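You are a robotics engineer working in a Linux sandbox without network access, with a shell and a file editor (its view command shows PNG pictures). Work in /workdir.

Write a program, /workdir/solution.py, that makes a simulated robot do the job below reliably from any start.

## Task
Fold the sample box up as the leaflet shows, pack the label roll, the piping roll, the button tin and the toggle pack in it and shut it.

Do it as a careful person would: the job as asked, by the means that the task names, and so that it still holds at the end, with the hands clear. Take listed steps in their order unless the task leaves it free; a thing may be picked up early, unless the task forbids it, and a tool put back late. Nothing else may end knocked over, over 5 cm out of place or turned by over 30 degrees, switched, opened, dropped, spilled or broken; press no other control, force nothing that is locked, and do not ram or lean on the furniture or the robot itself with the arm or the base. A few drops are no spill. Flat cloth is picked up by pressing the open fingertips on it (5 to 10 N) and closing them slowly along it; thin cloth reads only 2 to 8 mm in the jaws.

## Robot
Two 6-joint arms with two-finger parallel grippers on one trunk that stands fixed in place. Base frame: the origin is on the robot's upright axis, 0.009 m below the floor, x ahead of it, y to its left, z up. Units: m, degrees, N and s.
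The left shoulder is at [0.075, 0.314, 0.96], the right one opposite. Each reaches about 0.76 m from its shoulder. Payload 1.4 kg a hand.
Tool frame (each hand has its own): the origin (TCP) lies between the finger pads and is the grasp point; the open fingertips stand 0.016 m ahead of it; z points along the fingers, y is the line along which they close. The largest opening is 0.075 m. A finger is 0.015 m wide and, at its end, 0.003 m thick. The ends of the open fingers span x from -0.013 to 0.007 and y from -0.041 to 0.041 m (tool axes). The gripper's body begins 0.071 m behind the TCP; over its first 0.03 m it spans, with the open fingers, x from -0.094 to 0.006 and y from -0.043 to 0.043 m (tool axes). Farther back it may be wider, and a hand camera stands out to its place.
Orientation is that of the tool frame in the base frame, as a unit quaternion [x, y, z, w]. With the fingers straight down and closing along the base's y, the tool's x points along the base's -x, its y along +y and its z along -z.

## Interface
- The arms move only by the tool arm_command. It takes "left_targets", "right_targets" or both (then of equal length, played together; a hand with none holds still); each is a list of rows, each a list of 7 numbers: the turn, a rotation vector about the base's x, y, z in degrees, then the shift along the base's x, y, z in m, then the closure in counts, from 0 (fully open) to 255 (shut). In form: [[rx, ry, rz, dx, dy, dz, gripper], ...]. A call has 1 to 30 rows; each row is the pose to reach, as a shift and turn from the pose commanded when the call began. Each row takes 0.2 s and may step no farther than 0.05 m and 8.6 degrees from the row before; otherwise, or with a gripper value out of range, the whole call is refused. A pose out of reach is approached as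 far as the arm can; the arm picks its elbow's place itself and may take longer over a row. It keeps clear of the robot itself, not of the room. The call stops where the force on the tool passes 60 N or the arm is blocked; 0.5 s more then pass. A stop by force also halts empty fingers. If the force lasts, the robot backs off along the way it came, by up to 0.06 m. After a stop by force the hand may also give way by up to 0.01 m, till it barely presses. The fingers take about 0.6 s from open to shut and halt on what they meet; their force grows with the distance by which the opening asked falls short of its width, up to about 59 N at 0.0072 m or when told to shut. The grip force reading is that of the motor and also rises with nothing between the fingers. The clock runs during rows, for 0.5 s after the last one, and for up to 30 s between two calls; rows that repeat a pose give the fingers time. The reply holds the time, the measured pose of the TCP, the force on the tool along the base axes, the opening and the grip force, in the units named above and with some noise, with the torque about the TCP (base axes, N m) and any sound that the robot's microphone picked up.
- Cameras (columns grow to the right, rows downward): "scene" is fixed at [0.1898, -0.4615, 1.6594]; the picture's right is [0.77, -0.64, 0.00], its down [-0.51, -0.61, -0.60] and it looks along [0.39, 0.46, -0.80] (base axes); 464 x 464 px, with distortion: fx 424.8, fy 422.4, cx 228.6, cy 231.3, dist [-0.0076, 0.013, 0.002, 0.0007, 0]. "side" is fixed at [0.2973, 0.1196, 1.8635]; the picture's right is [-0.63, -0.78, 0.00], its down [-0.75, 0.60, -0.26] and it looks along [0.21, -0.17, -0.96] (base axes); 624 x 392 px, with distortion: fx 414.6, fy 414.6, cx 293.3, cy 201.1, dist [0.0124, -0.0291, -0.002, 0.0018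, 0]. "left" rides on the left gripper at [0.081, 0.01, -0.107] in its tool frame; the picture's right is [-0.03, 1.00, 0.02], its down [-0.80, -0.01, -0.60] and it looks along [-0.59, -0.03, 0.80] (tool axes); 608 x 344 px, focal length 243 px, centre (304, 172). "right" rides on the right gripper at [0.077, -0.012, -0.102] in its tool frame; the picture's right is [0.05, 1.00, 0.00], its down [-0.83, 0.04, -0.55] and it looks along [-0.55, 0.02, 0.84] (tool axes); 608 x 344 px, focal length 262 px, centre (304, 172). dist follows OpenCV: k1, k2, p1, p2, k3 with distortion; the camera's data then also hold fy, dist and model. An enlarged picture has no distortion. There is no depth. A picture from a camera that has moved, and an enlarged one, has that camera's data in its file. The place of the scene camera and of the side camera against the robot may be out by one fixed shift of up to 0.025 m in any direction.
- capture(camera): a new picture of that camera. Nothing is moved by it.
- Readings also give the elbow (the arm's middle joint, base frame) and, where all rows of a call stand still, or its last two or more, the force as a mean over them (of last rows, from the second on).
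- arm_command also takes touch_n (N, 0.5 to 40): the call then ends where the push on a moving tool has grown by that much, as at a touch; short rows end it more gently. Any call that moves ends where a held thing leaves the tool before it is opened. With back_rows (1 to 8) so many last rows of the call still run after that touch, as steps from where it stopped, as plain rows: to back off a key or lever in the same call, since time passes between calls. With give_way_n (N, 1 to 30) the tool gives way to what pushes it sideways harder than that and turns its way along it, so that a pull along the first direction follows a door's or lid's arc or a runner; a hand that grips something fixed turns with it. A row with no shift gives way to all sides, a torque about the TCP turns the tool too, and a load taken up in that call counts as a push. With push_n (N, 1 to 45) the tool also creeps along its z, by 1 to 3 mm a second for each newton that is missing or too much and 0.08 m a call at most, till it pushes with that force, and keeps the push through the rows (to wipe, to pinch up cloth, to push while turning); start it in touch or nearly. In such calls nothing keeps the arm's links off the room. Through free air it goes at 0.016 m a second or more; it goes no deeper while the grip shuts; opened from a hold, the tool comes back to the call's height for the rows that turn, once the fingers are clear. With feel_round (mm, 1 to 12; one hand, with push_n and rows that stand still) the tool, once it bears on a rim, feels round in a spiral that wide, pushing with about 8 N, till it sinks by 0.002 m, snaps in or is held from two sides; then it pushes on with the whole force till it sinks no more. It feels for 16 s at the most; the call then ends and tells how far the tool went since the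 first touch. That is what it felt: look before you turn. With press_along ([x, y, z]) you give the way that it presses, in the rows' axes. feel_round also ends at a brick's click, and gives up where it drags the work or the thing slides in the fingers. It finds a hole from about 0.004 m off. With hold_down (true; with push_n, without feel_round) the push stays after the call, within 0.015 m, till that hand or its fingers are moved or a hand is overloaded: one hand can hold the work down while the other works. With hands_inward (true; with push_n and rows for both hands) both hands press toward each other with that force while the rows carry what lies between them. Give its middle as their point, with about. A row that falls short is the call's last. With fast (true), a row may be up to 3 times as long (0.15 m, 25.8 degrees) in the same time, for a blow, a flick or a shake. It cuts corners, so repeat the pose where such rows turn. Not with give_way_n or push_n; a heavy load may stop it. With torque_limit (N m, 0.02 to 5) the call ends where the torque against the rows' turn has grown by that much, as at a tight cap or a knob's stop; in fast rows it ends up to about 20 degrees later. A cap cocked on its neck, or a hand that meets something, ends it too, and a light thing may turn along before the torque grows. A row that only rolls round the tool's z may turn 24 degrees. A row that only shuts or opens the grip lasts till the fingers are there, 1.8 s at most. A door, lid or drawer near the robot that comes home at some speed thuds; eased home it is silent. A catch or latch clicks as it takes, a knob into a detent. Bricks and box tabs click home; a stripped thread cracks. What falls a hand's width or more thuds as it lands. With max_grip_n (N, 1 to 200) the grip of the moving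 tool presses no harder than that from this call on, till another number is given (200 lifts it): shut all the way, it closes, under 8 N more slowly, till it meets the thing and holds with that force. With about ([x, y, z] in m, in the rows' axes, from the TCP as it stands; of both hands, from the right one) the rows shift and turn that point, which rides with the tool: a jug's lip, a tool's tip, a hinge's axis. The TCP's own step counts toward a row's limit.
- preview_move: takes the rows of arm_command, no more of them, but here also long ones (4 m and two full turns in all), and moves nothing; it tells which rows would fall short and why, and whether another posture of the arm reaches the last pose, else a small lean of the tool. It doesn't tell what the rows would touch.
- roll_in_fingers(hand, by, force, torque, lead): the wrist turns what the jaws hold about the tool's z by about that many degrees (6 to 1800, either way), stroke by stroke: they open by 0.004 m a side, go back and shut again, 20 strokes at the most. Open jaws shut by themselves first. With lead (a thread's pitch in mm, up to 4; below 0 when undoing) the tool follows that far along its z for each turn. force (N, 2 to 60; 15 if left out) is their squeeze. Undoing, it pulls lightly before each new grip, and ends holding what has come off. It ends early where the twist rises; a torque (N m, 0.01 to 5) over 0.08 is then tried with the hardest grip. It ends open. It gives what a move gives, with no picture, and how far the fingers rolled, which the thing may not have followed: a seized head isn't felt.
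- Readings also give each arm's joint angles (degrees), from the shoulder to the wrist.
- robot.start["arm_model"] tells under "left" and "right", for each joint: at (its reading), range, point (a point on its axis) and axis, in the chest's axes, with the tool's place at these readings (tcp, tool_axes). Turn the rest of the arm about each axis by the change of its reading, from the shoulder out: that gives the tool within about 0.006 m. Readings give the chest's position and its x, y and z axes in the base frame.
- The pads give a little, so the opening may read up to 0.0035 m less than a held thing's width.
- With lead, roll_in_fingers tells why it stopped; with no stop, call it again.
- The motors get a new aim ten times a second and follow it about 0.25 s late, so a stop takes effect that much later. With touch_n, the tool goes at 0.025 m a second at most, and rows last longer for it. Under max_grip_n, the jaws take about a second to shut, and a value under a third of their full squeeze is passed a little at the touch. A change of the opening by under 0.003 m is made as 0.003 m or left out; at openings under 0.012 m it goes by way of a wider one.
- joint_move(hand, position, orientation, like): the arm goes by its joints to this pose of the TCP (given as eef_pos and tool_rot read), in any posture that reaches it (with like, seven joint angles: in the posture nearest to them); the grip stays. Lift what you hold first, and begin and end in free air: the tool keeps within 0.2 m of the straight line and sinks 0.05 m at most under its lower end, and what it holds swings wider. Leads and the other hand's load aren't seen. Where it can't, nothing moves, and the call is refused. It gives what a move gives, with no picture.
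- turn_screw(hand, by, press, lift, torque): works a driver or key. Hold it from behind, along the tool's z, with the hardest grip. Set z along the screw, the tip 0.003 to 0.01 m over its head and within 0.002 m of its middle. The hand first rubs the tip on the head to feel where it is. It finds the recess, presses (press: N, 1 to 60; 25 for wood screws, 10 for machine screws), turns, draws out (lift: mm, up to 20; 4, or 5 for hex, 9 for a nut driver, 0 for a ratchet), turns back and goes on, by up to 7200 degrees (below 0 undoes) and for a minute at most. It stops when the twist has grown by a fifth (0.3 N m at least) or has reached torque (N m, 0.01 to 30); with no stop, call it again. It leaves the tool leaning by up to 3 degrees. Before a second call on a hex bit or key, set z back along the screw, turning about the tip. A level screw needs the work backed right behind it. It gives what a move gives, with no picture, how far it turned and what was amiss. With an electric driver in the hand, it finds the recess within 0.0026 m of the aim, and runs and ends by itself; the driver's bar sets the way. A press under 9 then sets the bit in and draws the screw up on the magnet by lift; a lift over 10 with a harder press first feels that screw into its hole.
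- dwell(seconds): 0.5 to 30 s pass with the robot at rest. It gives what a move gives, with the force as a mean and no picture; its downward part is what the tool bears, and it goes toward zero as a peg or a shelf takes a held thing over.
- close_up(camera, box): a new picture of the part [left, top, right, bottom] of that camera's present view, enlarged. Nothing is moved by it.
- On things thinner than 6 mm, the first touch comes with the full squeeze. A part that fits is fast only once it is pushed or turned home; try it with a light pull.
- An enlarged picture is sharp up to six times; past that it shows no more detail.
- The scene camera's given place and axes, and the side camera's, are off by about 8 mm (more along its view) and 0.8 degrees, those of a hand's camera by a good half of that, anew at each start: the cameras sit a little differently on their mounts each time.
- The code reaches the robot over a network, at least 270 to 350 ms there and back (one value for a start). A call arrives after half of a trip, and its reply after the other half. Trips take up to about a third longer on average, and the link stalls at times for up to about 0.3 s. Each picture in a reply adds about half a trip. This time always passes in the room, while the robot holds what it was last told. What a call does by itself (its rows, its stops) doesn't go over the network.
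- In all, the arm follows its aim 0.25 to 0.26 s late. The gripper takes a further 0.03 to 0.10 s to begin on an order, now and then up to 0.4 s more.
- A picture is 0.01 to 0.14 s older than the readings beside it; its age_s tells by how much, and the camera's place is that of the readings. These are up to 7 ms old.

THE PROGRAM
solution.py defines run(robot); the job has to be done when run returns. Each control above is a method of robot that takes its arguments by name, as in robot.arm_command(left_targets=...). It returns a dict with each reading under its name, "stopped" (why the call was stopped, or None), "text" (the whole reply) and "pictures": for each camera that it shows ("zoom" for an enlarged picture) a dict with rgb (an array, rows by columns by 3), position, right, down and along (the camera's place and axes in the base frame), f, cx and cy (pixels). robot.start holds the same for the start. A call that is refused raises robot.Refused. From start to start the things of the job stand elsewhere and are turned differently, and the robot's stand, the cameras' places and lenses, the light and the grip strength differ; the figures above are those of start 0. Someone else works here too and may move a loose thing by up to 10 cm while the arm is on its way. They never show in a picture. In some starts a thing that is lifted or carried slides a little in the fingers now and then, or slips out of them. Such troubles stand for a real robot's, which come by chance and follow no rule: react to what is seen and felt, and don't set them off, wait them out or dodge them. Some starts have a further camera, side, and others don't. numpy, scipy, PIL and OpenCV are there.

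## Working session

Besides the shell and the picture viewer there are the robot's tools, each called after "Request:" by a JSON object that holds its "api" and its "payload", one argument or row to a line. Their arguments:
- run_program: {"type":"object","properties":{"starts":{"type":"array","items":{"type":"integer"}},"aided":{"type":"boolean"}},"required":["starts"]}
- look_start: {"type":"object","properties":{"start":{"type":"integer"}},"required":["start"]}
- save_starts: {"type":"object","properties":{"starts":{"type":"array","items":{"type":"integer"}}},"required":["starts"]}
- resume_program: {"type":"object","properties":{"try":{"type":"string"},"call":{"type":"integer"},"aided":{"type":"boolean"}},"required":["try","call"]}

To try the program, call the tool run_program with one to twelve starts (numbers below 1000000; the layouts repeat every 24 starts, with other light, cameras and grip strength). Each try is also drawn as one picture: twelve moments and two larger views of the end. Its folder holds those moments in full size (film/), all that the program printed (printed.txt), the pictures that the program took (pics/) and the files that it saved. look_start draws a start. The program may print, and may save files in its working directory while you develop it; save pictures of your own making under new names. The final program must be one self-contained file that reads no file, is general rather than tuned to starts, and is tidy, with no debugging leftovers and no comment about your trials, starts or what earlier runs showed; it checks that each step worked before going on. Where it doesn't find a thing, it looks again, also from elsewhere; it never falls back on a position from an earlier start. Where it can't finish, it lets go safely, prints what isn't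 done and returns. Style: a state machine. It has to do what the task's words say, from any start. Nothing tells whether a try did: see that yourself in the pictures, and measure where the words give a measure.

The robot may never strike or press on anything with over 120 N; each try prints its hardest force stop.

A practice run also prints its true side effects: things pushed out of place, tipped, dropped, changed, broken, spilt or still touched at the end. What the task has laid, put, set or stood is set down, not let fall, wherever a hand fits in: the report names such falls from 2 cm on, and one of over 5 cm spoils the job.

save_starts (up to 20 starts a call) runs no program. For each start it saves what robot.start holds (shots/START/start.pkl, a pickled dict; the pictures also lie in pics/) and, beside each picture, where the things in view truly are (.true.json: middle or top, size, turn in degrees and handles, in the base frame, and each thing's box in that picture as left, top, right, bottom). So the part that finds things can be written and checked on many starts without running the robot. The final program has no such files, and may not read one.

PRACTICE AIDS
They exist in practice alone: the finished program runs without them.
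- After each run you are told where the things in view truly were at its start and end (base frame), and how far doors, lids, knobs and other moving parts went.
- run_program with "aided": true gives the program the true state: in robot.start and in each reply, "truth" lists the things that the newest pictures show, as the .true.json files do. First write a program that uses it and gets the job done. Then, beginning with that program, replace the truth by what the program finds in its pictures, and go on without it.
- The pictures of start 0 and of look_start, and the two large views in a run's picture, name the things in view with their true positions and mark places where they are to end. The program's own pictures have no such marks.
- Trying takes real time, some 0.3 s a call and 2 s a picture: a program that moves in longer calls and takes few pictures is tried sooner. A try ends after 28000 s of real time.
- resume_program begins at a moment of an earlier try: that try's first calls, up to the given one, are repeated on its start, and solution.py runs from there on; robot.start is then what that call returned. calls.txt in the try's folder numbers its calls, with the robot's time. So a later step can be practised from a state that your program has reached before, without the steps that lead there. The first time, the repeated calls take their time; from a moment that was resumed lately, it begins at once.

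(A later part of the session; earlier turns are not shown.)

```bash
cd /workdir && cat src/f_job.py
```

```text
# ---------------------------------------------------------------- where the fingers go, in the box frame

DIP, ROLL, PITCH = -3.5, 30, 45
FIRST_ROLLS = np.interp(range(56), [0, 5, 45, 55], [DIP, 6, 14, 24])  # slowly where a new crease gives
FLAT = 12  # a panel that rests lower than this has to be taken from the very table
SHOVES = 4, 8, 11  # tried in turn on a flat panel: a harder shove at its edge lifts better, but may slide the box
SPRING_BACK = 0.58  # the part of a bend that a crease keeps
END = {"front": -1, "back": 1}
EAR_BEND = {"front": 151, "back": 156}
LOCKED = {"front wall": 90, "wall top": 86, "inner wall": 93,
          **{f"{flank} {fold}": 89 for flank in FLANK for fold in ("side", "front ear")}}
SHUT = {"back wall": 87, "lid": 94, "flap": 86}
LID_REACH = 85  # how far from its crease the lid is pushed shut
AT_TUCK = 66  # the lid's angle while its flap is bent in


def crease_way(fold, facing, tilt, inset, roll, gap=WIDE, press=0, shove=0):
    """One fingertip stands inset from the fold's crease; the other lies outward of it, lifted by the roll."""
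    panel = PANELS[fold]
    target = way(vec(-inset, -16 * facing * abs(panel.outward[1]), HALF_CARD),
                 attitude(85 * facing, tilt, -facing * roll), gap, vec(-shove, 0, -press), vec(4, facing * gap / 2, 16))
    return framed(pose(panel.hinge, rot(bearing(*panel.outward[:2]) * Z)), target)


def plan_stroke(length, inset, angle, furthest):
    """The rolls and the openings of a stroke at a panel, and the angle that it should reach.

    The panel's edge clings to the outer finger and rolls along with it; the jaws close a little too much, which
    keeps up their squeeze. Once the panel is steep enough to slide along the finger, they push it right over.
    """
    rolls = np.linspace(0, ROLL, 15)
    excess = np.interp(rolls, [0, 22], [3, 6])
    slopes = np.degrees(np.arcsin(np.minimum(1, sin(angle) + inset * sin(rolls) / length)))
    tightest = inset * sin(furthest) / sin(furthest - rolls)
    gaps = np.maximum(inset * cos(rolls) + length * cos(slopes) - excess, tightest)
    if slopes[-1] < 68:
        return rolls, gaps, ROLL + slopes[-1] - 10
    return np.r_[rolls, [ROLL] * 5], np.r_[gaps, np.linspace(gaps[-1], tightest[-1], 5)], furthest


def crease_vantage(fold, facing, tilt, angle):
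    """From here the panel's edge shows against the table, in a place that tells its angle."""
    return raised(crease_way(fold, facing, tilt, np.interp(angle, [25, 80], [-15, 145]), 0), 65)


def crease_needs(hand, *stance):
    return {hand: [crease_way(*stance, *settings, press=30) for settings in ((20, -3, WIDE), (40, ROLL, 20))]
            + [crease_vantage(*stance, angle) for angle in (0, 90)]}


def ear_way(flank, end, angle, gap):
    """The fingers lie on both faces of an ear of a raised side."""
    sense, onward = FLANK[flank], END[end]
    reach, twist, first_tilt = (20, max(angle, 25), 0) if end == "front" else (27, angle, 18)
    tilt = np.interp(angle, [40, 75, 110, 145], [first_tilt, 11, 11, 0])
    return way(vec(88.5 * sense, 68.3 * onward, 22) + reach * vec(-sense * sin(angle), onward * cos(angle), 0),
               attitude(onward * (90 + sense * twist), tilt), gap)


def pitch_way(pitch):
    """The fingers lie on both faces of the left side, with the box pitched forward about its front crease."""
    hinge = PANELS["front wall"].hinge
    return framed(pose(hinge, rot(pitch * X)) @ pose(-hinge), way(vec(-87, -35, 8), attitude(90)))


def front_place(wall, top):
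    """Where to push the inner wall: close to the wall's top at first, so that the lower crease there gives first."""
    angles = wall, min(top, 85), max(top - 85, 0)
    under = folded("inner wall", vec(46, -169, -HALF_CARD), *angles) - vec(0, 4, 20)
    behind = folded("inner wall", vec(46, np.interp(top, [40, 90], [-149, -153]), -2.5), *angles)
    return under + np.clip((wall + top - 85) / 12, 0, 1) * (behind - under)


def front_way(wall, top, push=ZERO, heading=180, gap=0, lean=0):
    """The finger that will come down inside the box lies against the inner wall."""
    return way(front_place(wall, top), attitude(heading, 27, lean), gap, push, TIP - gap / 2 * Y)


def corner_way(wall, top, x, z, push=ZERO):
    """One finger lies against the inner wall and the other is at x and z, by the right side."""
    place = front_place(wall, top)
    span = vec(x - place[0], place[2] - z)
    return way(place, attitude(100, 27, bearing(*span)), norm(span), push, TIP + vec(-3, norm(span) / 2, 0))


def pinch_way(gap, height, press=0):
    """One finger lies on the outside of the front wall, the other this far inward of it."""
    return way(vec(46, gap - 74, height), attitude(180, 27), gap, -press * Z, TIP - gap / 2 * Y)


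def flap_way(wall, flap, gap, pull=0):
    """The fingers lie on both faces of the raised flap and keep the lid stretched."""
    return way(folded("flap", 264 * Y, wall, 0, flap), attitude(0, 27, wall + flap - 86), gap,
               rot(wall * X) @ vec(0, pull, 0.3 * pull))


def lid_way(wall, lid, reach, off=0):
    """The fingertips lie against the lid's outside, this far above its crease."""
    return way(folded("lid", vec(0, 118.3 + reach, -3.5), wall, lid) + off * Y,
               attitude(0, 10, -np.interp(wall + lid, [60, 120, 180], [62, 35, 30])), 0)


def clamp_way(lid, reach=62, off=0, push=ZERO):
    """One fingertip lies on the lid; the other is this far behind the back wall, so that the box cannot slide away."""
    place = folded("lid", vec(0, 118.3 + reach, -2.5), 90, lid)
    span = vec(73.5 + off, 36) - place[1:]
    gap = min(norm(span), WIDE)
    return way(place, attitude(0, 10, max(bearing(*span), -38)), gap, push, TIP - gap / 2 * Y)


def tuck_way(y, z, lean=30, push=ZERO):
    """The shut fingers come at the box from its front."""
    return way(vec(0, y, z), attitude(0, 5, lean), 0, push)


def packing_ways(hand, thing, column, tilt):
    """A thing's way over the wall to its place: the left hand fills the back row, the right hand the front row."""
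    if thing == "toggle pack":
        down, y, heading = (22, 28, 0) if hand == "left" else (-22, -22, 180)
    else:
        down, y, heading = (24, 37, -90) if hand == "left" else (-27, -17, 90)
    x, entry = 35.5 * column, (-145, down) if hand == "left" else (40, -125)
    axes = attitude(heading, np.clip(tilt, *((-9, -5) if heading == -90 else (-10, 25))))
    return [way(place, axes) for place in vec([*entry, 75], [x, down, 75], [x, down, 10], [x, y, 5.5])]


# ----------------------------------------------------------------------------------------- the job

STATES = ("survey", "clear_table", "fold_sides", "fold_ears", "fold_front", "fold_wings", "fold_flap", "raise_back",
          "pack", "shut")
MOST_ROUNDS, MOST_TROUBLES = 45, 8  # in any one state


class Job(Bench):
    """The state machine: each state does one piece of the work, or sees that it is done, and names the next."""

    def __init__(self, robot):
        super().__init__(robot)
        self.flat_strokes = Counter()

    def survey(self):
        """find the box and the things"""
        self.look_round()
        return "clear_table"

    def clear_table(self):
        """make room for the box"""
        ordered = sorted(THINGS, key=lambda thing: self.things[thing].place[1])
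        for hand, index in (("right", 0), ("right", 1), ("left", 3), ("left", 2)):
            if self.put_aside(hand, ordered[index]):
                return "clear_table"
        return "fold_sides"

    def fold_sides(self):
        """fold up the sides"""
        return "fold_sides" if self.crease_any(("right side", "left side"), 79, 146, LID_AWAY) else "fold_ears"

    def fold_ears(self):
        """fold in the ears"""
        holders, needs = {}, {}
        ends = {flank: [end for end in END if self.belief.angle(f"{flank} {end} ear") < 80] for flank in FLANK}
        for flank in filter(ends.get, FLANK):
            holder = holders[flank] = way(vec(-50 * FLANK[flank], 12, HALF_CARD), attitude(90, 3, -24 * FLANK[flank]), 0, -12 * Z)
            ways = [raised(ear_way(flank, end, angle, 5), height) for end in ends[flank]
                    for angle, height in ((0, 0), (0, 55), (25, 0), (50, 0), (86, 55), (120, 0), (EAR_BEND[end], 0))]
            needs[flank] = {OTHER[flank]: [holder, raised(holder, 80)], flank: ways,
                            "both": [{OTHER[flank]: holder, flank: target} for target in ways]}
        if not needs:
            return "fold_front"
        flank = max(needs, key=lambda flank: self.ease_of(needs[flank]))
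        if self.bring(needs[flank], LID_AWAY):
            self.hold(OTHER[flank], holders[flank])
            for end in ends[flank]:
                self.bend_ear(flank, end)
            self.arms.park(flank)
            self.visit(OTHER[flank], raised(holders[flank], 80))
        return "fold_ears"

    def fold_front(self):
        """fold up the front wall and roll it over the ears till its tabs click"""
        holder = way(vec(-87, 28, 22), attitude(90), 0, vec(0, -2, -20))
        presser = way(vec(-65, -67, 49), attitude(90, 4, -65), 0, -16 * Z)
        pitching = [pitch_way(pitch) for pitch in range(0, PITCH + 1, 3)]
        rolling = [front_way(90, 20), corner_way(87, 55, 87, 32), front_way(88, 95, gap=60, lean=10), pinch_way(34, 6)]
        needs = {"left": [holder, raised(holder, 70), presser, raised(pitching[0], 84), pitching[-1]],
                 "right": [shifted(front_way(20, 0), vec(0, -16, z)) for z in (0, 60)] + rolling,
                 "both": [{"left": holder, "right": target} for target in rolling]}
        if not self.bring(needs, LID_AWAY):
            return "fold_front"
        if self.belief.angle("front wall") < 17:
            self.press_front(pitching)
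            return "fold_front"
        self.arms.park("right")
        self.take("left", "left side", raised(holder, 0), 200)
        self.work({"left": [holder]})
        self.belief.expect("left side", 90, 2)
        self.arms.heard = ""
        self.tip_front()
        self.pinch_front()
        self.work({"left": [raised(holder, 0)]})
        self.arms.jaws("left", 25)
        self.work({"left": [shifted(holder, shift)._replace(gap=25) for shift in vec([-3, 0, 45], [-50, 0, 55])]})
        self.lock_front(presser)
        return "fold_wings"

    def fold_wings(self):
        """fold up the lid's wings"""
        return "fold_wings" if self.crease_any(("right wing", "left wing"), 92, 170, LID_NEAR) else "fold_flap"

    def fold_flap(self):
        """fold up the lid's flap"""
        return "fold_flap" if self.crease_any(("flap",), 58, 116, LID_LEFT) else "raise_back"

    def raise_back(self):
        """fold up the back wall"""
        belief = self.belief
        wall, lid = belief.angle("back wall"), belief.angle("lid")
        if wall > 38:
            return "pack"
        if wall < 10 and belief.angle("flap") < 48:
            return "fold_flap"
        holder = way(vec(0, 5, HALF_CARD), attitude(0, 10, 32), 0, -22 * Z)
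        lifter = [flap_way(0, 74, 0), flap_way(60, 70, 0), lid_way(25, 0, 85, 110), lid_way(94, 30, 25)]
        if self.bring({"right": [holder], "left": lifter}, LID_LEFT):
            self.hold("right", holder)
            if wall < 10:
                self.lift_lid()
            else:
                self.push_lid((wall + 20, lid + 22, 50), (94, lid + 22, 25))
                self.arms.wait(4)
                self.work({"left": [lid_way(step, lid + 15, 25, 10) for step in np.linspace(85, 50, 5)]}, step=8)
                self.work({"left": [lid_way(50, lid + 15, 25, 110), raised(lid_way(50, 15, 25, 140), 60)]})
            self.visit("right", shifted(holder, vec(0, -45, 85)))
            self.look("left")
        return "raise_back"

    def pack(self):
        """pack the things"""
        for thing, seen in list(self.things.items()):
            if self.off_box(seen.place) < 30:
                self.check_packed(thing)
        if not self.things:
            return "shut"
        hand, first = "left" if len(self.packed) < 2 else "right", len(self.packed) % 2 == 0
        nearest = sorted(self.things, key=lambda thing: -SIDE[hand] * self.things[thing].place[1])
        thing = min(nearest[:1 + first], key=THINGS.index)
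        needs = {each: [target for column in (1, -1) for target in packing_ways(each, THINGS[0], column, 4)]
                 + packing_ways(each, "toggle pack", -SIDE[each], 4) for each in SIDE}
        if (not self.packed or self.ease_of(needs) < 0) and not self.bring(needs, LID_ASLANT):
            return "pack"

        def room(column):
            place = apply(packing_ways(hand, thing, column, 0)[-1].tool, TIP)[:2]
            return min([40, *(norm(place - taken) for taken in self.packed.values())])

        column = -SIDE[hand] if thing == "toggle pack" else max((SIDE[hand], -SIDE[hand]), key=room)
        self.pack_thing(hand, thing, column)
        return "pack"

    def shut(self):
        """shut the lid"""
        wall, lid = self.belief.angle("back wall"), self.belief.angle("lid")
        if self.is_shut():
            return None
        stop, tucked = tuck_way(-77, 32), tuck_way(-55, 58, 14)
        needs = {"right": [stop, tuck_way(-100, 105), tucked], "both": [{"left": clamp_way(81), "right": tucked}],
                 "left": [lid_way(wall, lid, LID_REACH, 110), lid_way(90, 28, LID_REACH), clamp_way(90)]}
        if self.bring(needs, LID_LEFT):
            self.visit_alone("right", shifted(stop, vec(0, -35, 45)))
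            self.work({"right": [shifted(stop, -18 * Y), stop]}, step=12)
            self.push_lid((90, max(lid, 28), LID_REACH))
            self.lower_lid(max(lid, 28))
            self.tuck_flap()
            self.press_lid()
        return "shut"

    def crease_any(self, folds, enough, furthest, usual):
        """Works on one of these folds that does not yet rest at enough degrees. Tells whether there was one."""
        belief = self.belief
        folds = [fold for fold in folds if belief.angle(fold) < enough]
        if not folds:
            return False

        def merit(option, boxes=None):
            return min(self.ease_of(crease_needs(*option), boxes), 14) - abs(option[3] - 8) / 5

        options = list(product(SIDE, folds, (1, -1), (8, 0, 16, 24)))
        best = max(options, key=lambda option: merit(option) + belief.angle(option[1]) / 10 * (merit(option) > 0))
        if merit(best) < EASY:
            usual = usual if self.raised_sides() else vec(*usual[:2], belief.mean[3])
            best = max(options, key=lambda option: merit(option, self.boxes_at(usual)))
            if not self.bring(crease_needs(*best), usual):
                return True
        self.crease(best[0], best[1:], furthest)
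        return True

    def crease(self, hand, stance, furthest):
        """Bends a panel further up: one finger pins its neighbour down, the other takes its edge and rolls over."""
        arms, belief, fold = self.arms, self.belief, stance[0]
        vantage = crease_vantage(*stance, belief.angle(fold))
        if norm(change_between(arms.here(hand).tool, belief.box @ vantage.tool)) > 40:
            self.visit_alone(hand, vantage)
        panel, angle = PANELS[fold], np.clip(belief.angle(fold), 0, 90)
        if angle < FLAT:
            inset, dip, wide, press = 20, DIP, panel.length + 28, 36
            shove = SHOVES[self.flat_strokes[fold] % len(SHOVES)]
            self.flat_strokes[fold] += 1
        else:
            inset = min(68 - panel.length * cos(angle), 0.85 * panel.length * sin(furthest - ROLL) / sin(ROLL))
            dip, wide, press, shove = 0, WIDE, 27, SHOVES[0]

        def at(roll, gap=wide, force=0):
            return crease_way(*stance, inset, roll, gap, force, shove * (force == press))

        self.work({hand: [raised(at(0), height) for height in (60, panel.length * sin(angle) + 12)]})
        self.work({hand: [at(dip + 1), at(dip + 1, wide, 4)]}, step=6)
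        inset = (panel.hinge - apply(inv(belief.box) @ arms.here(hand).tool, at(0).point)) @ panel.outward
        belief.loosen(4, 2)
        if angle < FLAT:
            rolls, gap = FIRST_ROLLS, panel.length + inset
            belief.expect(fold, SPRING_BACK * (angle + rolls[-1] + 5), 8)
            stroke = [at(roll, gap, press)._replace(gap=panel.length + 7) for roll in rolls]
            self.work({hand: [at(dip, wide, press)]})
            self.work({hand: stroke[:1]}, rest=4, max_grip_n=18)
        else:
            rolls, gaps, reached = plan_stroke(panel.length, inset, angle, furthest)
            belief.expect(fold, SPRING_BACK * reached, 10)
            stroke, gap = [at(*step, press) for step in zip(rolls, gaps)], gaps[-1]
            self.work({hand: [at(dip, step, press) for step in (wide, *np.arange(gaps[0], wide - 2, 3.5)[::-1])]})
        self.work({hand: stroke})
        arms.wait(5)
        opening = [at(rolls[-1], *step) for step in np.linspace((gap, press - 1), (WIDE, 15), 7)]
        self.work({hand: [*opening, at(rolls[-1] - 4, WIDE), raised(at(10, WIDE), 25), raised(at(0, WIDE), 60),
                          crease_vantage(*stance, belief.angle(fold))]}, max_grip_n=200)
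        self.look(hand)

    def bend_ear(self, flank, end):
        """Twists an ear far enough inward, loosely between the fingers, for it to spring back square."""
        arms, hand, fold, furthest = self.arms, flank, f"{flank} {end} ear", EAR_BEND[end]
        angle = self.belief.angle(fold)

        def sweep(start, finish):
            return [ear_way(flank, end, step, 5) for step in np.linspace(start, finish, 9)]

        self.visit(hand, raised(ear_way(flank, end, angle, 40), 55))
        self.work({hand: [ear_way(flank, end, angle, 40)]}, step=12)
        taken = max(angle, 25 * (end == "front"))
        self.work({hand: [ear_way(flank, end, *step) for step in np.linspace((angle, 40), (taken, 5), 6)]
                   + sweep(taken, furthest)})
        gripped = 1 < arms.jaws(hand, 0, 15) < 6
        arms.wait(4)
        arms.jaws(hand, 5)
        off = ear_way(flank, end, 86, 30)
        self.work({hand: [*sweep(furthest, 86), off, off, raised(off, 55)]})
        if not gripped:
            raise Trouble(f"the {fold} is not between the fingers")
        self.belief.expect(fold, SPRING_BACK * furthest, 2)
        self.belief.loosen(2, 2)

    def press_front(self, pitching):
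        """Pitches the box forward by a side, so that the table starts the front wall's fold."""
        self.arms.park("right")
        self.take("left", "left side", pitching[0], 50)
        self.belief.expect("front wall", SPRING_BACK * PITCH - 4, 6)
        self.belief.loosen(6, 3)
        self.work({"left": [grip._replace(push=-5 * Z) for grip in pitching]})
        self.arms.wait(4)
        self.work({"left": pitching[::-1]})
        self.release("left", pitching[0])

    def tip_front(self):
        """Raises the front wall and tips its top in over the ears, which lie low enough only under upright sides."""
        arms, belief = self.arms, self.belief
        wall, top = belief.angle("front wall"), belief.angle("wall top") + belief.angle("inner wall")
        start = front_way(wall, top, Y)
        self.visit("right", shifted(start, vec(0, -16, 60)))
        for fold in ("front wall", "wall top", "inner wall"):
            belief.expect(fold, 45, 14)
        self.work({"right": [shifted(start, -16 * Y), start]}, step=10)
        rising = np.linspace((wall, top), (89, max(top, 12)), 14)
        self.work({"right": [front_way(*angles, 2 * Y) for angles in rising]}, step=5, rest=8)
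        light = vec(0, 1.5, -1.5)
        for height in (78, 83, 86):
            level = [vec(46, y, height - drop) for y, drop in ((-60, 0), (-54, 0), (-48, 1), (-44, 5))]
            tipping = [way(place, attitude(180, 27), 0) for place in level] + [front_way(90, 62)] * 2
            arms.follow(self.on_box({"right": tipping}), 7)
            self.work({"right": [front_way(87, 55, light)]}, step=6)
            if (self.tip("right")[1:] > (-59, 63.5)).all():
                break
            self.work({"right": [shifted(front_way(90, 0), vec(0, -4, z)) for z in (-12, 5)]}, step=6)
        self.work({"right": [front_way(87, 55, light, heading) for heading in range(160, 99, -20)]}, step=6)
        self.work({"right": [corner_way(87, 55, x, z, light) for x, z in ((70, 68), (120, 68), (113, 34), (98, 32))]})
        self.work({"right": [corner_way(87, 55, 87, 32, light - 1.5 * X)]}, rest=4)
        arms.follow(self.on_box({"right": [corner_way(89, angle, 87, 28) for angle in (65, 78, 90, 100, 100)]}), 7)
        if self.tip("right")[2] > 55:
            raise Trouble("the wall's top does not go down")

    def pinch_front(self):
        """Changes fingers on the inner wall, pushes it down and pinches it against the front wall."""
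        arms, push = self.arms, vec(0, 0.5, -4.5)
        self.work({"right": [corner_way(89, 95, 102, z, push) for z in (32, 63)]})
        self.work({"right": [corner_way(89, 95, x, z, push) for x, z in np.linspace((102, 63), (47, 48.3), 7)]})
        if self.tip("right")[2] < 41:
            raise Trouble("the inner wall is not under the fingers")
        self.work({"right": [front_way(89, 95, push, 100, gap, 13) for gap in (0, 15, 30, 45, 60)]})
        self.work({"right": [front_way(89, 95, push, heading, 60, 13) for heading in range(120, 181, 20)]})
        self.work({"right": [front_way(89, 95, push, gap=60)]})
        arms.follow(self.on_box({"right": [front_way(89, angle, gap=58) for angle in (110, 122, 130, 130, 130)]}), 14)
        if self.tip("right")[2] > 43:
            raise Trouble("the inner wall does not go down")
        self.work({"right": [pinch_way(40, 30, 6), pinch_way(32, 22, 8)]}, step=6)
        arms.follow(self.on_box({"right": [pinch_way(*step) for step in ((29, 14), (27, 7), (26, 7))]}), 16)
        self.work({"right": [pinch_way(gap, 7, 3) for gap in (24, 20, 16, 12, 9)]})
        arms.jaws("right", 0)

    def lock_front(self, presser):
        """Presses on the wall's top and eases the pinch, so that the tabs drop into their slots."""
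        arms, belief, aside = self.arms, self.belief, shifted(presser, vec(-60, 25, 25))
        self.work({"left": [aside, shifted(presser, vec(-15, 0, 15))]})
        self.work({"left": [raised(presser, 8), presser._replace(push=-2 * Z), presser]}, step=6, rest=4)
        for gap in (13, 0) * 5:
            if "click" not in arms.heard:
                arms.jaws("right", gap)
        arms.jaws("right", WIDE)
        self.work({"left": [raised(presser, 0), raised(presser, 15), aside]})
        arms.go({"right": [raised(arms.here("right"), 90)]})
        belief.loosen(5, 3)
        if "click" not in arms.heard:
            raise Trouble("the front wall's tabs did not click")
        belief.lock(LOCKED)
        self.look("right")

    def lift_lid(self):
        """Lifts the stretched lid by its flap, so that the back wall keeps off the table."""
        arms, flap = self.arms, self.belief.angle("flap")
        self.take("left", "flap", flap_way(0, flap, AJAR), 20)
        self.belief.expect("back wall", 25, 8)
        self.belief.expect("lid", 2, 4)
        self.work({"left": [flap_way(wall, flap - wall / 6, 0, min(4, wall / 6)) for wall in np.linspace(0, 60, 21)]})
        arms.wait(4)
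        self.work({"left": [flap_way(wall, flap - 5, 0) for wall in (52, 44, 36)]})
        arms.jaws("left", 40)
        self.work({"left": [shifted(flap_way(36, flap, 40), vec(0, -15, 50)), way(vec(0, 300, 170), attitude(0, 10, -30))]})

    def push_lid(self, *stages):
        """Gets under the lid near its end and pushes it up through stages: the wall's angle, the lid's, and the reach."""
        wall, lid = self.belief.angle("back wall"), self.belief.angle("lid")
        start = wall, lid, max(stages[0][2], np.interp(wall + lid, [40, 65], [85, 35]))
        self.visit("left", raised(lid_way(*start, 110), 40))
        self.work({"left": [lid_way(*start, off) for off in (110, 25)]})
        self.belief.expect("back wall", 48, 10)
        self.belief.expect("lid", SPRING_BACK * stages[-1][1], 10)
        for stage in stages:
            self.arms.follow(self.on_box({"left": [lid_way(*step) for step in np.linspace(start, stage, 6)]}), 10)
            start = stage

    def lower_lid(self, lid):
        """Brings the lid down till its flap hangs over the front wall, and looks at it with the other hand."""
        belief = self.belief
        self.work({"left": [clamp_way(lid, LID_REACH, 10, -Y)]}, step=6)
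        lowering = [clamp_way(*step, 10) for step in np.linspace((lid, LID_REACH), (AT_TUCK, 62), 7)]
        self.arms.follow(self.on_box({"left": lowering}), 10)
        self.work({"left": [lowering[-1]._replace(push=vec(0, -0.5, -2.7))]})
        self.work({"right": [tuck_way(-105, 45), tuck_way(-100, 105)]})
        belief.loosen(4, 1)
        belief.expect("back wall", 89, 2)
        belief.expect("lid", AT_TUCK - 1, 5)
        belief.unsettle(["flap"], 5)
        self.look("right")

    def tuck_flap(self):
        """Presses the lid down, harder by degrees, while the other hand bends its flap in behind the front wall."""
        self.work({"left": [clamp_way(AT_TUCK - 2, push=vec(0, -1, -2.2))]}, step=4)
        self.work({"right": [tuck_way(-100, 65, 14)]}, step=12)
        bending = [tuck_way(y, z, 14) for y, z in ((-88, 65), (-78, 63), (-70, 61), (-64, 59), (-60, 58))]
        self.arms.follow(self.on_box({"left": [clamp_way(AT_TUCK)] * len(bending), "right": bending}), 9)
        for press in range(4, 14):
            lid = min(81, np.interp(self.lid_height(), [49, 81], [90, 60]) + 5)
            self.work({"left": [clamp_way(lid, push=vec(0, -1, -press))],
                       "right": [tuck_way(-58, 56, np.interp(lid, [72, 81], [14, 27]), vec(0, 1.5, 1))]})
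            if self.lid_height() < 64:
                break
        self.arms.go({"left": [self.arms.here("left", -3 * Z)]}, rest=3)
        self.work({"right": [tuck_way(-80, 65), tuck_way(-130, 90)]}, step=8)
        if self.lid_height() > 68:
            raise Trouble("the flap does not go in")

    def press_lid(self):
        """Presses the lid home, and looks whether it stays there."""
        belief, home = self.belief, clamp_way(91, 66, 3)
        self.work({"left": [home._replace(push=-4 * Z), home._replace(push=-13 * Z)]}, step=3)
        self.arms.wait(6)
        self.work({"left": [home, raised(home, 30), shifted(lid_way(90, 91, LID_REACH), vec(0, 110, 60))]}, step=12)
        self.arms.wait(3)
        belief.loosen(4, 2)
        for fold, angle in SHUT.items():
            belief.expect(fold, angle, 4)
        for hand in SIDE:
            if not belief.see_box(self.view(hand)):
                for fold in SHUT:
                    belief.expect(fold, 65, 28)
                self.look(hand)
        if not self.is_shut():
            raise Trouble("the lid does not stay down")

    def lid_height(self):
        """The height of the fingertip that lies on the lid."""
        return self.tip("left", self.arms.aim["left"].point)[2]

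    def is_shut(self):
        return self.belief.angle("back wall") > 80 and self.belief.angle("back wall") + self.belief.angle("lid") > 174

    def pack_thing(self, hand, thing, column):
        """Takes a thing to its place in the box, going there and back close by the shoulder to clear the lid."""
        arms, belief = self.arms, self.belief
        bypass = way(vec(290, 300 * SIDE[hand], belief.table + 45), attitude(0, -5))
        tilt = self.pick(hand, thing, -7 if hand == "left" and thing != "toggle pack" else 4)
        path = packing_ways(hand, thing, column, tilt)
        for target in (bypass, framed(belief.box, path[0])):
            self.convey(hand, thing, target)
        with suppress(Trouble):
            self.look(OTHER[hand])
        self.put(hand, thing, self.on_box({hand: path})[hand])
        self.work({hand: [raised(path[1], 3), raised(path[0], 8)]})
        belief.loosen(3, 2)
        self.look(hand)
        arms.travel(hand, raised(bypass, 30))

    def check_packed(self, thing):
        """Looks into the box for a thing that was let go in it or close by, and failing that all over the table."""
        belief, seen = self.belief, self.things[thing]
        self.arms.park("left")
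        self.arms.travel("right", framed(belief.box, way(vec(0, -35, 115), attitude(90, 11), WIDE)))
        view = self.view("right")
        belief.see_box(view)
        self.arms.park("right")
        inside = sight(belief, [view], thing, belief.mean[:2] + NEARBY, self.vacant, [CARD])
        if inside.likeness > ALIKE:
            seen = inside
        else:
            with suppress(Trouble):
                seen = self.things[thing] = self.seek("right", thing)
        if self.off_box(seen.place) < 0:
            self.packed[thing] = self.in_box_frame(seen.place)
            del self.things[thing]

    def recover(self):
        """Gets the hands out of whatever they were at, and finds the box afresh."""
        self.let_go()
        if self.desk is not None:
            self.find_box()


def run(robot):
    job, state, upset = Job(robot), STATES[0], False
    rounds, troubles = Counter(), Counter()
    while state and rounds[state] < MOST_ROUNDS and troubles[state] < MOST_TROUBLES:
        rounds[state] += 1
        try:
            if upset:
                job.recover()
            state, upset = getattr(job, state)(), False
        except (Trouble, robot.Refused) as trouble:
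            print(f"While trying to {getattr(job, state).__doc__}: {trouble}.")
            troubles[state] += 1
            upset = True
    job.let_go()
    for undone in STATES[STATES.index(state):] if state else ():
        print(f"Not done: {getattr(job, undone).__doc__}.")
```

```bash
cd /workdir && cat src/d_motion.py; cat src/z_dev.py
```

```text
# ------------------------------------------------------------------------------------------ moving

Way = namedtuple("Way", "tool gap push point")
Way.__doc__ = "A true pose of the tool, its opening (None: as it is) and the force that a point of it exerts."
FLEX = vec(0.1, 0.135, 0.11, 0, 0, 0)  # how much each link bends unseen, as a part of what its joint gives
MOST_LEAD = 12.5  # by which a joint's command may lie beyond the joint


def way(place, axes, gap=None, push=ZERO, point=TIP):
    """The way point that puts a point of the tool at a place."""
    return Way(pose(place - axes @ point, axes), gap, push, point)


def framed(frame, target):
    return target._replace(tool=frame @ target.tool, push=frame[:3, :3] @ target.push)


def shifted(target, shift):
    return target._replace(tool=pose(shift) @ target.tool, push=ZERO)


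def raised(target, height):
    return shifted(target, height * Z)


def giving(hand, joints, target):
    """How far each joint gives under the way point's force."""
    angles = np.degrees(levers(hand, joints, target.point) @ target.push / JOINT_STIFFNESS)
    return angles / max(1, abs(angles).max() / MOST_LEAD)


class Arms:
    """Moves the soft arms along true poses, allowing for joint friction and for the forces wanted."""

    def __init__(self, robot, belief):
        self.robot, self.belief = robot, belief
        self.reply = robot.start
        self.command = {hand: self.read(hand) for hand in SIDE}
        self.aim = {hand: Way(self.read(hand), WIDE, ZERO, TIP) for hand in SIDE}
        self.heard, self.stopped_at = "", {}

    def call(self, control, **arguments):
        reply = getattr(self.robot, control)(**arguments)
        self.heard += "".join(line for line in reply["text"].splitlines() if "heard" in line)
        if "left_eef_pos" in reply:
            self.reply = reply
        return reply

    def read(self, hand):
        axes = Rotation.from_quat(self.reply[hand + "_tool_rot"]).as_matrix()
        return pose(1000 * vec(*self.reply[hand + "_eef_pos"]), axes)

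    def gap(self, hand):
        return 1000 * self.reply[hand + "_finger_gap"]

    def squeeze(self, hand):
        return self.reply[hand + "_finger_force"]

    def unbent(self, hand):
        """What the hand would read where it is, if its load did not bend the links."""
        joints = joints_for(hand, self.read(hand))
        return chain(hand, joints - FLEX * giving(hand, joints, self.aim[hand]))[0]

    def here(self, hand, push=ZERO):
        """The way point at which the hand is now."""
        return Way(self.belief.true_pose(hand, self.unbent(hand)), None, push, self.aim[hand].point)

    def view(self, hand):
        return View(hand, self.call("capture", camera=hand)["pictures"][hand], self.read(hand))

    def wait(self, seconds):
        self.call("dwell", seconds=seconds)

    def jaws(self, hand, gap, force=200):
        """Opens or shuts the jaws on the spot and gives the opening that they come to."""
        self.aim[hand] = self.aim[hand]._replace(gap=gap)
        self.play([{hand: (self.command[hand], gap)}], max_grip_n=force)
        return self.gap(hand)

    def go(self, paths, step=25, turn=5, rest=1, **options):
        """Takes each hand through its way points; two hands keep time with each other."""
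        aims = {hand: [self.aim[hand]] for hand in paths}
        for targets in zip(*paths.values()):
            legs = {}
            for hand, target in zip(paths, targets):
                start = aims[hand][-1]
                tool = self.belief.reading_for(hand, target.tool)
                legs[hand] = start, target._replace(tool=tool, gap=start.gap if target.gap is None else target.gap)
            count = max(max(strides(start.tool, end.tool, step, turn), int(norm(end.push - start.push) / 2.5))
                        for start, end in legs.values())
            for (hand, (start, end)), part in product(legs.items(), np.arange(1, count + 1) / count):
                aims[hand].append(Way(blend(start.tool, end.tool, part), start.gap + part * (end.gap - start.gap),
                                      start.push + part * (end.push - start.push), end.point))
        commands = [self.commands_for(hand, path[1:]) for hand, path in aims.items()]
        rows = [dict(zip(aims, row)) for row in zip(*commands)]
        self.aim.update({hand: path[-1] for hand, path in aims.items()})
        self.play(rows + rows[-1:] * rest, **options)

    def follow(self, paths, limit):
        """Goes through way points against a load, of up to limit, that it learns from how the hands lag."""
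        for targets in zip(*paths.values()):
            pushed = {}
            for hand, target in zip(paths, targets):
                aim, read = self.aim[hand], self.unbent(hand)
                arms = levers(hand, joints_for(hand, read), aim.point)
                give = 1000 * arms.T @ (arms / JOINT_STIFFNESS[:, None])
                push = aim.push + 0.7 * np.linalg.solve(give, apply(aim.tool, aim.point) - apply(read, aim.point))
                pushed[hand] = [target._replace(push=push * limit / max(limit, norm(push)))]
            self.go(pushed, step=6)

    def commands_for(self, hand, aims):
        """The commands under which the joints come to these aims against their friction and the load."""
        commands, last, sense = [], joints_for(hand, self.read(hand)), np.zeros(6)
        least = min(0, slack(hand, self.aim[hand].tool), slack(hand, self.read(hand))) - 2
        for aim in aims:
            if slack(hand, aim.tool) < least:
                raise Trouble(f"the {hand} hand cannot reach its work")
            joints = joints_for(hand, aim.tool)
            load = giving(hand, joints, aim)
            joints += FLEX * load
            moved = abs(joints - last) > 0.1
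            sense[moved], last[moved] = np.sign(joints - last)[moved], joints[moved]
            friction = vec(0.3, 0.3, 0.62, 0.5, 0.55, 0.5)
            friction += abs(weight_torques(hand, joints)) * vec(0, 0.11, 0, 0.4, 0, 0)
            lead = sense * friction + load - vec(0, 0.17, 0.13, 0, 0, 0)
            commands.append((chain(hand, np.clip(joints + lead, *JOINT_RANGE))[0], aim.gap))
        return commands

    def play(self, rows, **options):
        """Sends rows of commanded poses and openings, and takes them up again after a stop."""
        stops = 0
        pressing = {hand: (self.command[hand], aim.gap) for hand, aim in self.aim.items() if aim.push.any()}
        while rows:
            rows = self.divided(rows, *((15, 3) if stops else (49, 7.5)))
            targets = {hand + "_targets": [self.row(hand, *row[hand]) for row in rows[:30]] for hand in rows[0]}
            reply = self.call("arm_command", **targets, **options)
            short = re.search(r"out of reach.*?row (\d+).*?short by ([\d.]+) m and ([\d.]+) degrees", reply["text"])
            if not reply["stopped"] and "out of reach" not in reply["text"]:
                self.command.update({hand: tool for hand, (tool, _) in rows[:30][-1].items()})
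                rows = rows[30:]
                continue
            stops += 1
            self.stopped_at = {hand: self.read(hand) for hand in SIDE}
            for hand in SIDE:
                self.settle(hand)
            if stops > 3 or short and (float(short[2]) > 0.005 or float(short[3]) > 5):
                self.aim.update({hand: Way(self.read(hand), self.aim[hand].gap, ZERO, TIP) for hand in SIDE})
                raise Trouble("an arm could not follow its path")
            stopped_in = next((int(word) for word in str(reply["stopped"]).split() if word.isdigit()), 1)
            rows = [{**pressing, **row} for row in rows[int(short[1]) if short else min(stopped_in, len(rows)) - 1:]]

    def divided(self, rows, step, turn):
        result, last = [], dict(self.command)
        for row in rows:
            count = max(strides(last[hand], tool, step, turn) for hand, (tool, _) in row.items())
            result += [{hand: (blend(last[hand], tool, part), gap) for hand, (tool, gap) in row.items()}
                       for part in np.arange(1, count + 1) / count]
            last = {hand: tool for hand, (tool, _) in row.items()}
        return result

    def row(self, hand, tool, gap):
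        change = change_between(self.command[hand], tool)
        return np.r_[change[3:], change[:3] / 1000, 255 * np.clip(1 - gap / WIDE, 0, 1)].tolist()

    def settle(self, hand):
        """Makes the pose that the hand reads its commanded one."""
        tool = self.command[hand] = self.read(hand)
        with suppress(self.robot.Refused):
            self.call("joint_move", hand=hand, position=(tool[:3, 3] / 1000).tolist(),
                      orientation=Rotation.from_matrix(tool[:3, :3]).as_quat().tolist(),
                      like=self.reply[hand + "_joint angles"])

    def travel(self, hand, target, height=75, step=40):
        """Goes to a way point with the fingertips at least this high over the table on the way."""
        if not self.aim[hand].push.any() and strides(self.read(hand), self.aim[hand].tool, 10, 3) > 1:
            self.settle(hand)
        start = self.here(hand)
        ends = [raised(end, max(0, self.belief.table + height - apply(end.tool, TIP)[2])) for end in (start, target)]
        lowest = min(end.tool[2, 3] for end in ends)
        tools = [chain(hand, joints)[0] for joints in np.linspace(*[joints_for(hand, end.tool) for end in ends], 7)]
        swing = [raised(target._replace(tool=tool), max(0, lowest - tool[2, 3])) for tool in tools[1:]]
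        self.go({hand: [start, ends[0], *swing, target]}, step=step, turn=7)

    def park(self, hand, height=90):
        spot = way(vec(270, 370 * SIDE[hand], self.belief.table + 185), attitude(-12 * SIDE[hand], -3))
        if norm(change_between(self.here(hand).tool, spot.tool)) > 25:
            self.travel(hand, spot, height)


import sys,pickle,time
from PIL import Image
np.set_printoptions(precision=1,suppress=True,linewidth=220)
class D: q=0;n=0;truth={};seen={};last={};job=None;clock=0
def short(n): return ''.join(w[0] for w in n.split())
def note(r):
    D.seen={t['name'].replace('sample box ','').replace('lid flap','flap').replace('lid wing','wing'):t for t in r.get('truth',[])};D.truth.update(D.seen);D.clock=r.get('clock',D.clock)
def true_box():
    T=D.seen if 'sample box' in D.seen else D.truth
    if 'sample box' not in T: return None
    a=[(0,0)];b=[T['sample box']['centre'][:2]]
    for n in('left side','right side','front wall','back wall'):
        if n in T: a.append(PANELS[n].hinge[:2]);b.append(T[n]['pivot'][:2])
    a=np.array(a)@[1,1j];b=np.array(b)@[1,1j]*1000;k=np.sum((b-b.mean())*np.conj(a-a.mean()))+3000*np.exp(1j*np.radians(T['sample box']['yaw']));k/=abs(k);c=b.mean()-k*a.mean()
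    return vec(c.real,c.imag,T['sample box']['centre'][2]*1000,np.degrees(np.angle(k)))
def changes():
    out=[]
    for n,t in sorted(D.seen.items()):
        if 'now' in t and abs(t['now']-D.last.get(n,0))>1.4: out.append('%s=%.0f'%(short(n),t['now']));D.last[n]=t['now']
    b=true_box()
    if b is not None:
        b=np.r_[b,D.truth['sample box'].get('tilt',0)]
        if abs(b-D.last.get('box',0)).max()>1.9: out.append('box%s'%np.round(b).astype(int));D.last['box']=b
    return ' '.join(out)
def where():
    f=sys._getframe(2)
    while f and (not isinstance(f.f_locals.get('self'),Bench) or f.f_code.co_name=='work'): f=f.f_back
    return '%s:%d'%(f.f_code.co_name,f.f_lineno-f.f_code.co_firstlineno) if f else ''
_call=Arms.call
def call(self,control,**k):
    D.n+=1;r=_call(self,control,**k);note(r)
    if control=='capture':
        p=r['pictures'][k['camera']]
        pickle.dump(dict(p=p,hand=k['camera'],tool=self.read(k['camera']) if k['camera'] in SIDE else None,gap={h:self.gap(h) for h in SIDE},truth=D.truth,box=true_box(),mean=self.belief.mean,cov=self.belief.cov),open('%03d.pkl'%D.n,'wb'));Image.fromarray(p['rgb']).save('%03d.png'%D.n);return r
    ex=[l[:170] for l in r['text'].split('\n') if not l.startswith(('left_','right_','chest','clock','left joints','right joints','stops so far','stopped'))]
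    hs=[]
    for h in SIDE:
        if h+'_targets' in k:
            B=self.belief.box;pt=self.aim[h].point.copy();pt[1]=np.sign(pt[1])*self.gap(h)/2;p=apply(inv(B)@self.here(h).tool,pt)
            if where()[:9]=='tip_front' and pt[1]>5: hs.append(str(np.round(apply(inv(B)@self.here(h).tool,pt*[1,-1,1])).astype(int)))
            if p[2]<100: hs.append('%s%s g%.0f/%.0f'%(h[0],np.round(p).astype(int),self.gap(h),r[h+'_finger_force'])+(' F%s'%np.round(B[:3,:3].T@self.aim[h].push).astype(int) if norm(self.aim[h].push)>.5 else ''))
    print(D.n,where(),*hs,'|',changes(),*([str(r['stopped']).replace('stopped in ','').replace('the held thing ','')[:70]] if r['stopped'] else []),*ex,file=D.log)
    return r
Arms.call=call
_refine=OutlineFit.refine
def refine(self,s):
    r=_refine(self,s);D.q=max(D.q,r[0]);return r
OutlineFit.refine=refine
_see=Belief.see_box
def see(self,view,search=False):
    D.q=0;t=time.process_time();tip=lambda:apply(inv(self.box)@self.true_pose(view.hand,view.tool),TIP);a=tip();ok=_see(self,view,search);b=true_box()
    e=['%s%+.0f'%(short(n),self.angle(n)-D.seen[n]['now']) for n in FOLDS if n in D.seen and abs(self.angle(n)-D.seen[n]['now'])>2.5]
    if b is None: e=['%s=%.0f'%(short(n),self.angle(n)) for n in FOLDS if abs(self.angle(n)-D.last.get(n,0))>2];D.last.update({n:self.angle(n) for n in FOLDS if abs(self.angle(n)-D.last.get(n,0))>2})
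    print(D.n,'SEE' if ok else 'MISS',view.hand[0],'search'*search,'q%.2f'%D.q,'moved',np.round(tip()-a).astype(int),'err' if b is not None else 'box',np.round(self.mean[:4] if b is None else wrap(self.mean[:4]-b)).astype(int),*e,file=D.log);return ok
Belief.see_box=see
_tips=Belief.see_fingertips
def tips(self,view,gap):
    ok=_tips(self,view,gap);print(D.n,'TIPS',ok,self.mean[self.mount[view.hand]],file=D.log);return ok
Belief.see_fingertips=tips
_sight=sight
def sight(b,views,thing,*a):
    r=_sight(b,views,thing,*a);t=D.truth.get(thing);print(D.n,'SIGHT',thing,'%.2f'%r.likeness,r.place,'' if not t else r.place-1000*vec(*t['centre'][:2]),file=D.log);return r
_bring=Bench.bring
def bring(self,needs,usual):
    r=_bring(self,needs,usual);print(D.n,'BRING',r,self.belief.mean[[0,1,3]].round(),*[h[0]+str([int(self.ease(h,t,self.belief.box)) for t in ts]).replace(' ','') for h,ts in needs.items() if h in SIDE],'all %.0f'%self.ease_of(needs),'crowd %.0f'%self.crowding(self.belief.mean[[0,1,3]]),file=D.log);return r
Bench.bring=bring
_crease=Job.crease
def crease(self,hand,stance,furthest):
    f=stance[0];a=self.belief.angle(f);print(D.n,'STROKE',hand,*stance,'%.0f'%a,file=D.log);_crease(self,hand,stance,furthest)
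    D.idle=0 if self.belief.angle(f)>max(a+2,8) else getattr(D,'idle',0)+1
    if D.idle>=CFG.get('idle',4): raise KeyError('no progress')
Job.crease=crease
def plain(o):
    if isinstance(o,(Job,Belief,Arms,Desk)): return ('obj',type(o).__name__,{k:plain(v) for k,v in o.__dict__.items() if k!='robot' and not(k=='belief' and isinstance(o,Arms))})
    if isinstance(o,(Way,Sighting)): return ('nt',type(o).__name__,list(o))
    if type(o) is dict: return {k:plain(v) for k,v in o.items()}
    return o
def rich(o):
    if type(o) is tuple and len(o)==3 and type(o[0]) is str and o[0]=='obj': r=object.__new__(globals()[o[1]]);r.__dict__.update(rich(o[2]));return r
    if type(o) is tuple and len(o)==3 and type(o[0]) is str and o[0]=='nt': return globals()[o[1]](*o[2])
    if type(o) is dict: return {k:rich(v) for k,v in o.items()}
    return o
def run(robot):
    import traceback
    D.log=open('log.txt','w',1);cfg=dict(CFG);state=cfg.get('state','survey');job=Job(robot)
    if robot.start['clock']>0:
        j,state,D.n,D.truth,D.last=min((pickle.load(open('/workdir/runs/'+f,'rb')) for f in cfg['resume'].split()),key=lambda s:abs(rich(s[0]).arms.reply['clock']-robot.start['clock'])+1000*sum(norm(vec(*rich(s[0]).arms.reply[h+'_eef_pos'])-robot.start[h+'_eef_pos']) for h in SIDE if h+'_eef_pos' in robot.start));j=rich(j);job.arms.__dict__.update(j.__dict__.pop('arms').__dict__);job.__dict__.update(j.__dict__);job.arms.belief=job.belief;job.arms.reply=robot.start;state=cfg.get('state',state)
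    note(robot.start);D.job=job;fails=0;count=Counter();upset=cfg.get('upset',False)
    for tick in range(cfg.get('ticks',150)):
        pickle.dump((plain(job),state,D.n,D.truth,D.last),open('state%d'%D.n,'wb'));print('==',state,D.n,'t%.0f'%D.clock,file=D.log)
        count[state]+=1
        if state is None or state==cfg.get('until') or count[state]>{'shut':6,'raise_back':8,'pack':12}.get(state,40): break
        try:
            if upset: job.recover()
            upset=False;state=getattr(job,state)()
        except (Trouble,robot.Refused) as e:
            print('TROUBLE',e,file=D.log);fails+=1;upset=True
            if fails>cfg.get('fails',0): break
        except Exception: traceback.print_exc(file=D.log);break
    else: pickle.dump((plain(job),state,D.n,D.truth,D.last),open('state%d'%D.n,'wb'));print('== end',state,D.n,file=D.log)
    if state is None: job.let_go()
def snap(job,name,centre=ZERO):
    r=job.arms.robot;ims=[]
    for cam in('scene','side'):
        try: p=r.capture(camera=cam)['pictures'][cam]
        except Exception: continue
        d=apply(job.belief.box,centre)/1000-p['position'];u,v=[p['f']*(d@p[k])/(d@p['along'])+p[c] for k,c in(('right','cx'),('down','cy'))]
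        ims.append(cv2.resize(r.close_up(camera=cam,box=[int(u-55),int(v-55),int(u+55),int(v+55)])['pictures']['zoom']['rgb'],(608,608)));D.n+=2
    top=np.hstack((ims*2)[:2]);D.n+=2
    Image.fromarray(np.vstack([top,np.hstack([r.capture(camera=h)['pictures'][h]['rgb'] for h in SIDE])])).save(name+'.png')
```

```bash
cd /workdir && grep -n -i "crack" runs/118_start53/log.txt | cut -c1-250 | head; cat rg; cat sm
```

```text
61:53 nip:5 r[235 -10   5] g40/0 |  heard: crack
#!/bin/sh
# ./rg run start from to
N=3000 ./lg runs/$1_start$2 all | awk -v a=$3 -v b=$4 '($1+0>=a && $1+0<=b)' | sed 's/ moved / m/;s/ err / e/' | cut -c1-${W:-140} | head -${M:-60}; echo
#!/usr/bin/env python3
# ./sm NNN : one short summary per start of that run
import sys,glob,re
for f in sorted(glob.glob('/workdir/runs/%s*/log.txt'%sys.argv[1]),key=lambda f:int(re.search(r'start(\d+)',f)[1])):
    out=[];last=None;st=None;L=open(f).read().split('\n')
    for l in L:
        w=l.split()
        if not w: continue
        if w[0]=='==' and w[1]!=st: st=w[1];out.append('|%s@%s'%(st.replace('fold_',''),w[2]))
        elif 'STROKE' in l:
            k=w[2][0]+':'+''.join(x[0] for x in w[3:-3])+w[-2]
            out.append(w[-1] if k==last else k+' '+w[-1]);last=k
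        elif w[0]=='TROUBLE': out.append('!(%s)'%l[8:60].replace('the ',''))
        elif 'MISS' in l: out.append('miss'+w[0])
        elif 'Error' in l: out.append(l[:80])
        elif 'blocked' in l or 'force on' in l or 'leant' in l or 'left the' in l or 'thud' in l: out.append('stop'+w[0])
    print(f.split('/')[3],*out,[l for l in L if l.startswith('==')][-1].split()[-1])
```

```bash
cd /workdir && ./rg 118 53 25 62; echo; grep -n "nip" runs/118_start50/log.txt | cut -c1-100 | head -30
```

```text
26 SEE r q0.99 m[1 1 -1] e[-10 4 0 1]
26 SIGHT label roll 0.78 [570. 190.] [-14. 9.]
26 SIGHT piping roll 0.87 [394. -411.] [-2. -4.]
26 SIGHT button tin 0.85 [440. 209.] [-13. 8.]
26 SIGHT toggle pack 0.81 [334. -238.] [-7. -2.]
28 SIGHT toggle pack 0.75 [334. -234.] [-7. 2.]
53 nip:5 r[235 -10 5] g40/0 | heard: crack


38:30 nip:4 r[ 226 -261    6] g51/0 | 
39:31 nip:5 r[ 226 -261    6] g48/0 | 
40:32 nip:4 r[ 226 -261    6] g51/0 | 
41:33 nip:5 r[ 226 -261    6] g48/0 | 
42:34 nip:4 r[ 226 -261    6] g51/0 | 
43:35 nip:5 r[ 226 -261    6] g48/0 | 
44:36 nip:4 r[ 226 -261    6] g51/0 | 
45:37 nip:5 r[ 226 -261    6] g47/0 | 
46:38 nip:4 r[ 226 -261    6] g50/0 | 
47:39 nip:5 r[ 226 -261    6] g44/0 | 
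48:40 nip:4 r[ 226 -261    6] g48/0 | 
49:41 nip:5 r[ 226 -261    6] g45/0 | 
50:42 nip:4 r[ 226 -261    6] g48/0 | 
51:43 nip:5 r[ 226 -261    6] g45/0 | 
52:44 nip:4 r[ 226 -261    6] g48/0 | 
53:45 nip:5 r[ 226 -261    6] g42/0 | 
54:46 nip:4 r[ 226 -261    6] g46/0 | 
55:47 nip:5 r[ 226 -261    6] g43/0 | 
56:48 nip:4 r[ 226 -261    6] g46/0 | 
57:49 nip:5 r[ 226 -261    6] g40/0 | 
58:50 nip:4 r[ 226 -261    6] g45/0 | 
59:51 nip:5 r[ 226 -261    6] g41/0 | 
60:52 nip:4 r[ 226 -261    6] g44/0 | 
61:53 nip:5 r[ 226 -261    6] g41/0 | 
62:54 nip:4 r[ 226 -261    6] g44/0 | 
63:55 nip:5 r[ 226 -261    6] g39/1 | 
64:56 nip:4 r[ 226 -261    6] g43/0 | 
65:57 nip:5 r[ 226 -261    6] g40/0 | 
66:58 nip:4 r[ 226 -261    6] g43/0 | 
67:59 nip:5 r[ 226 -261    6] g38/8 | 
```

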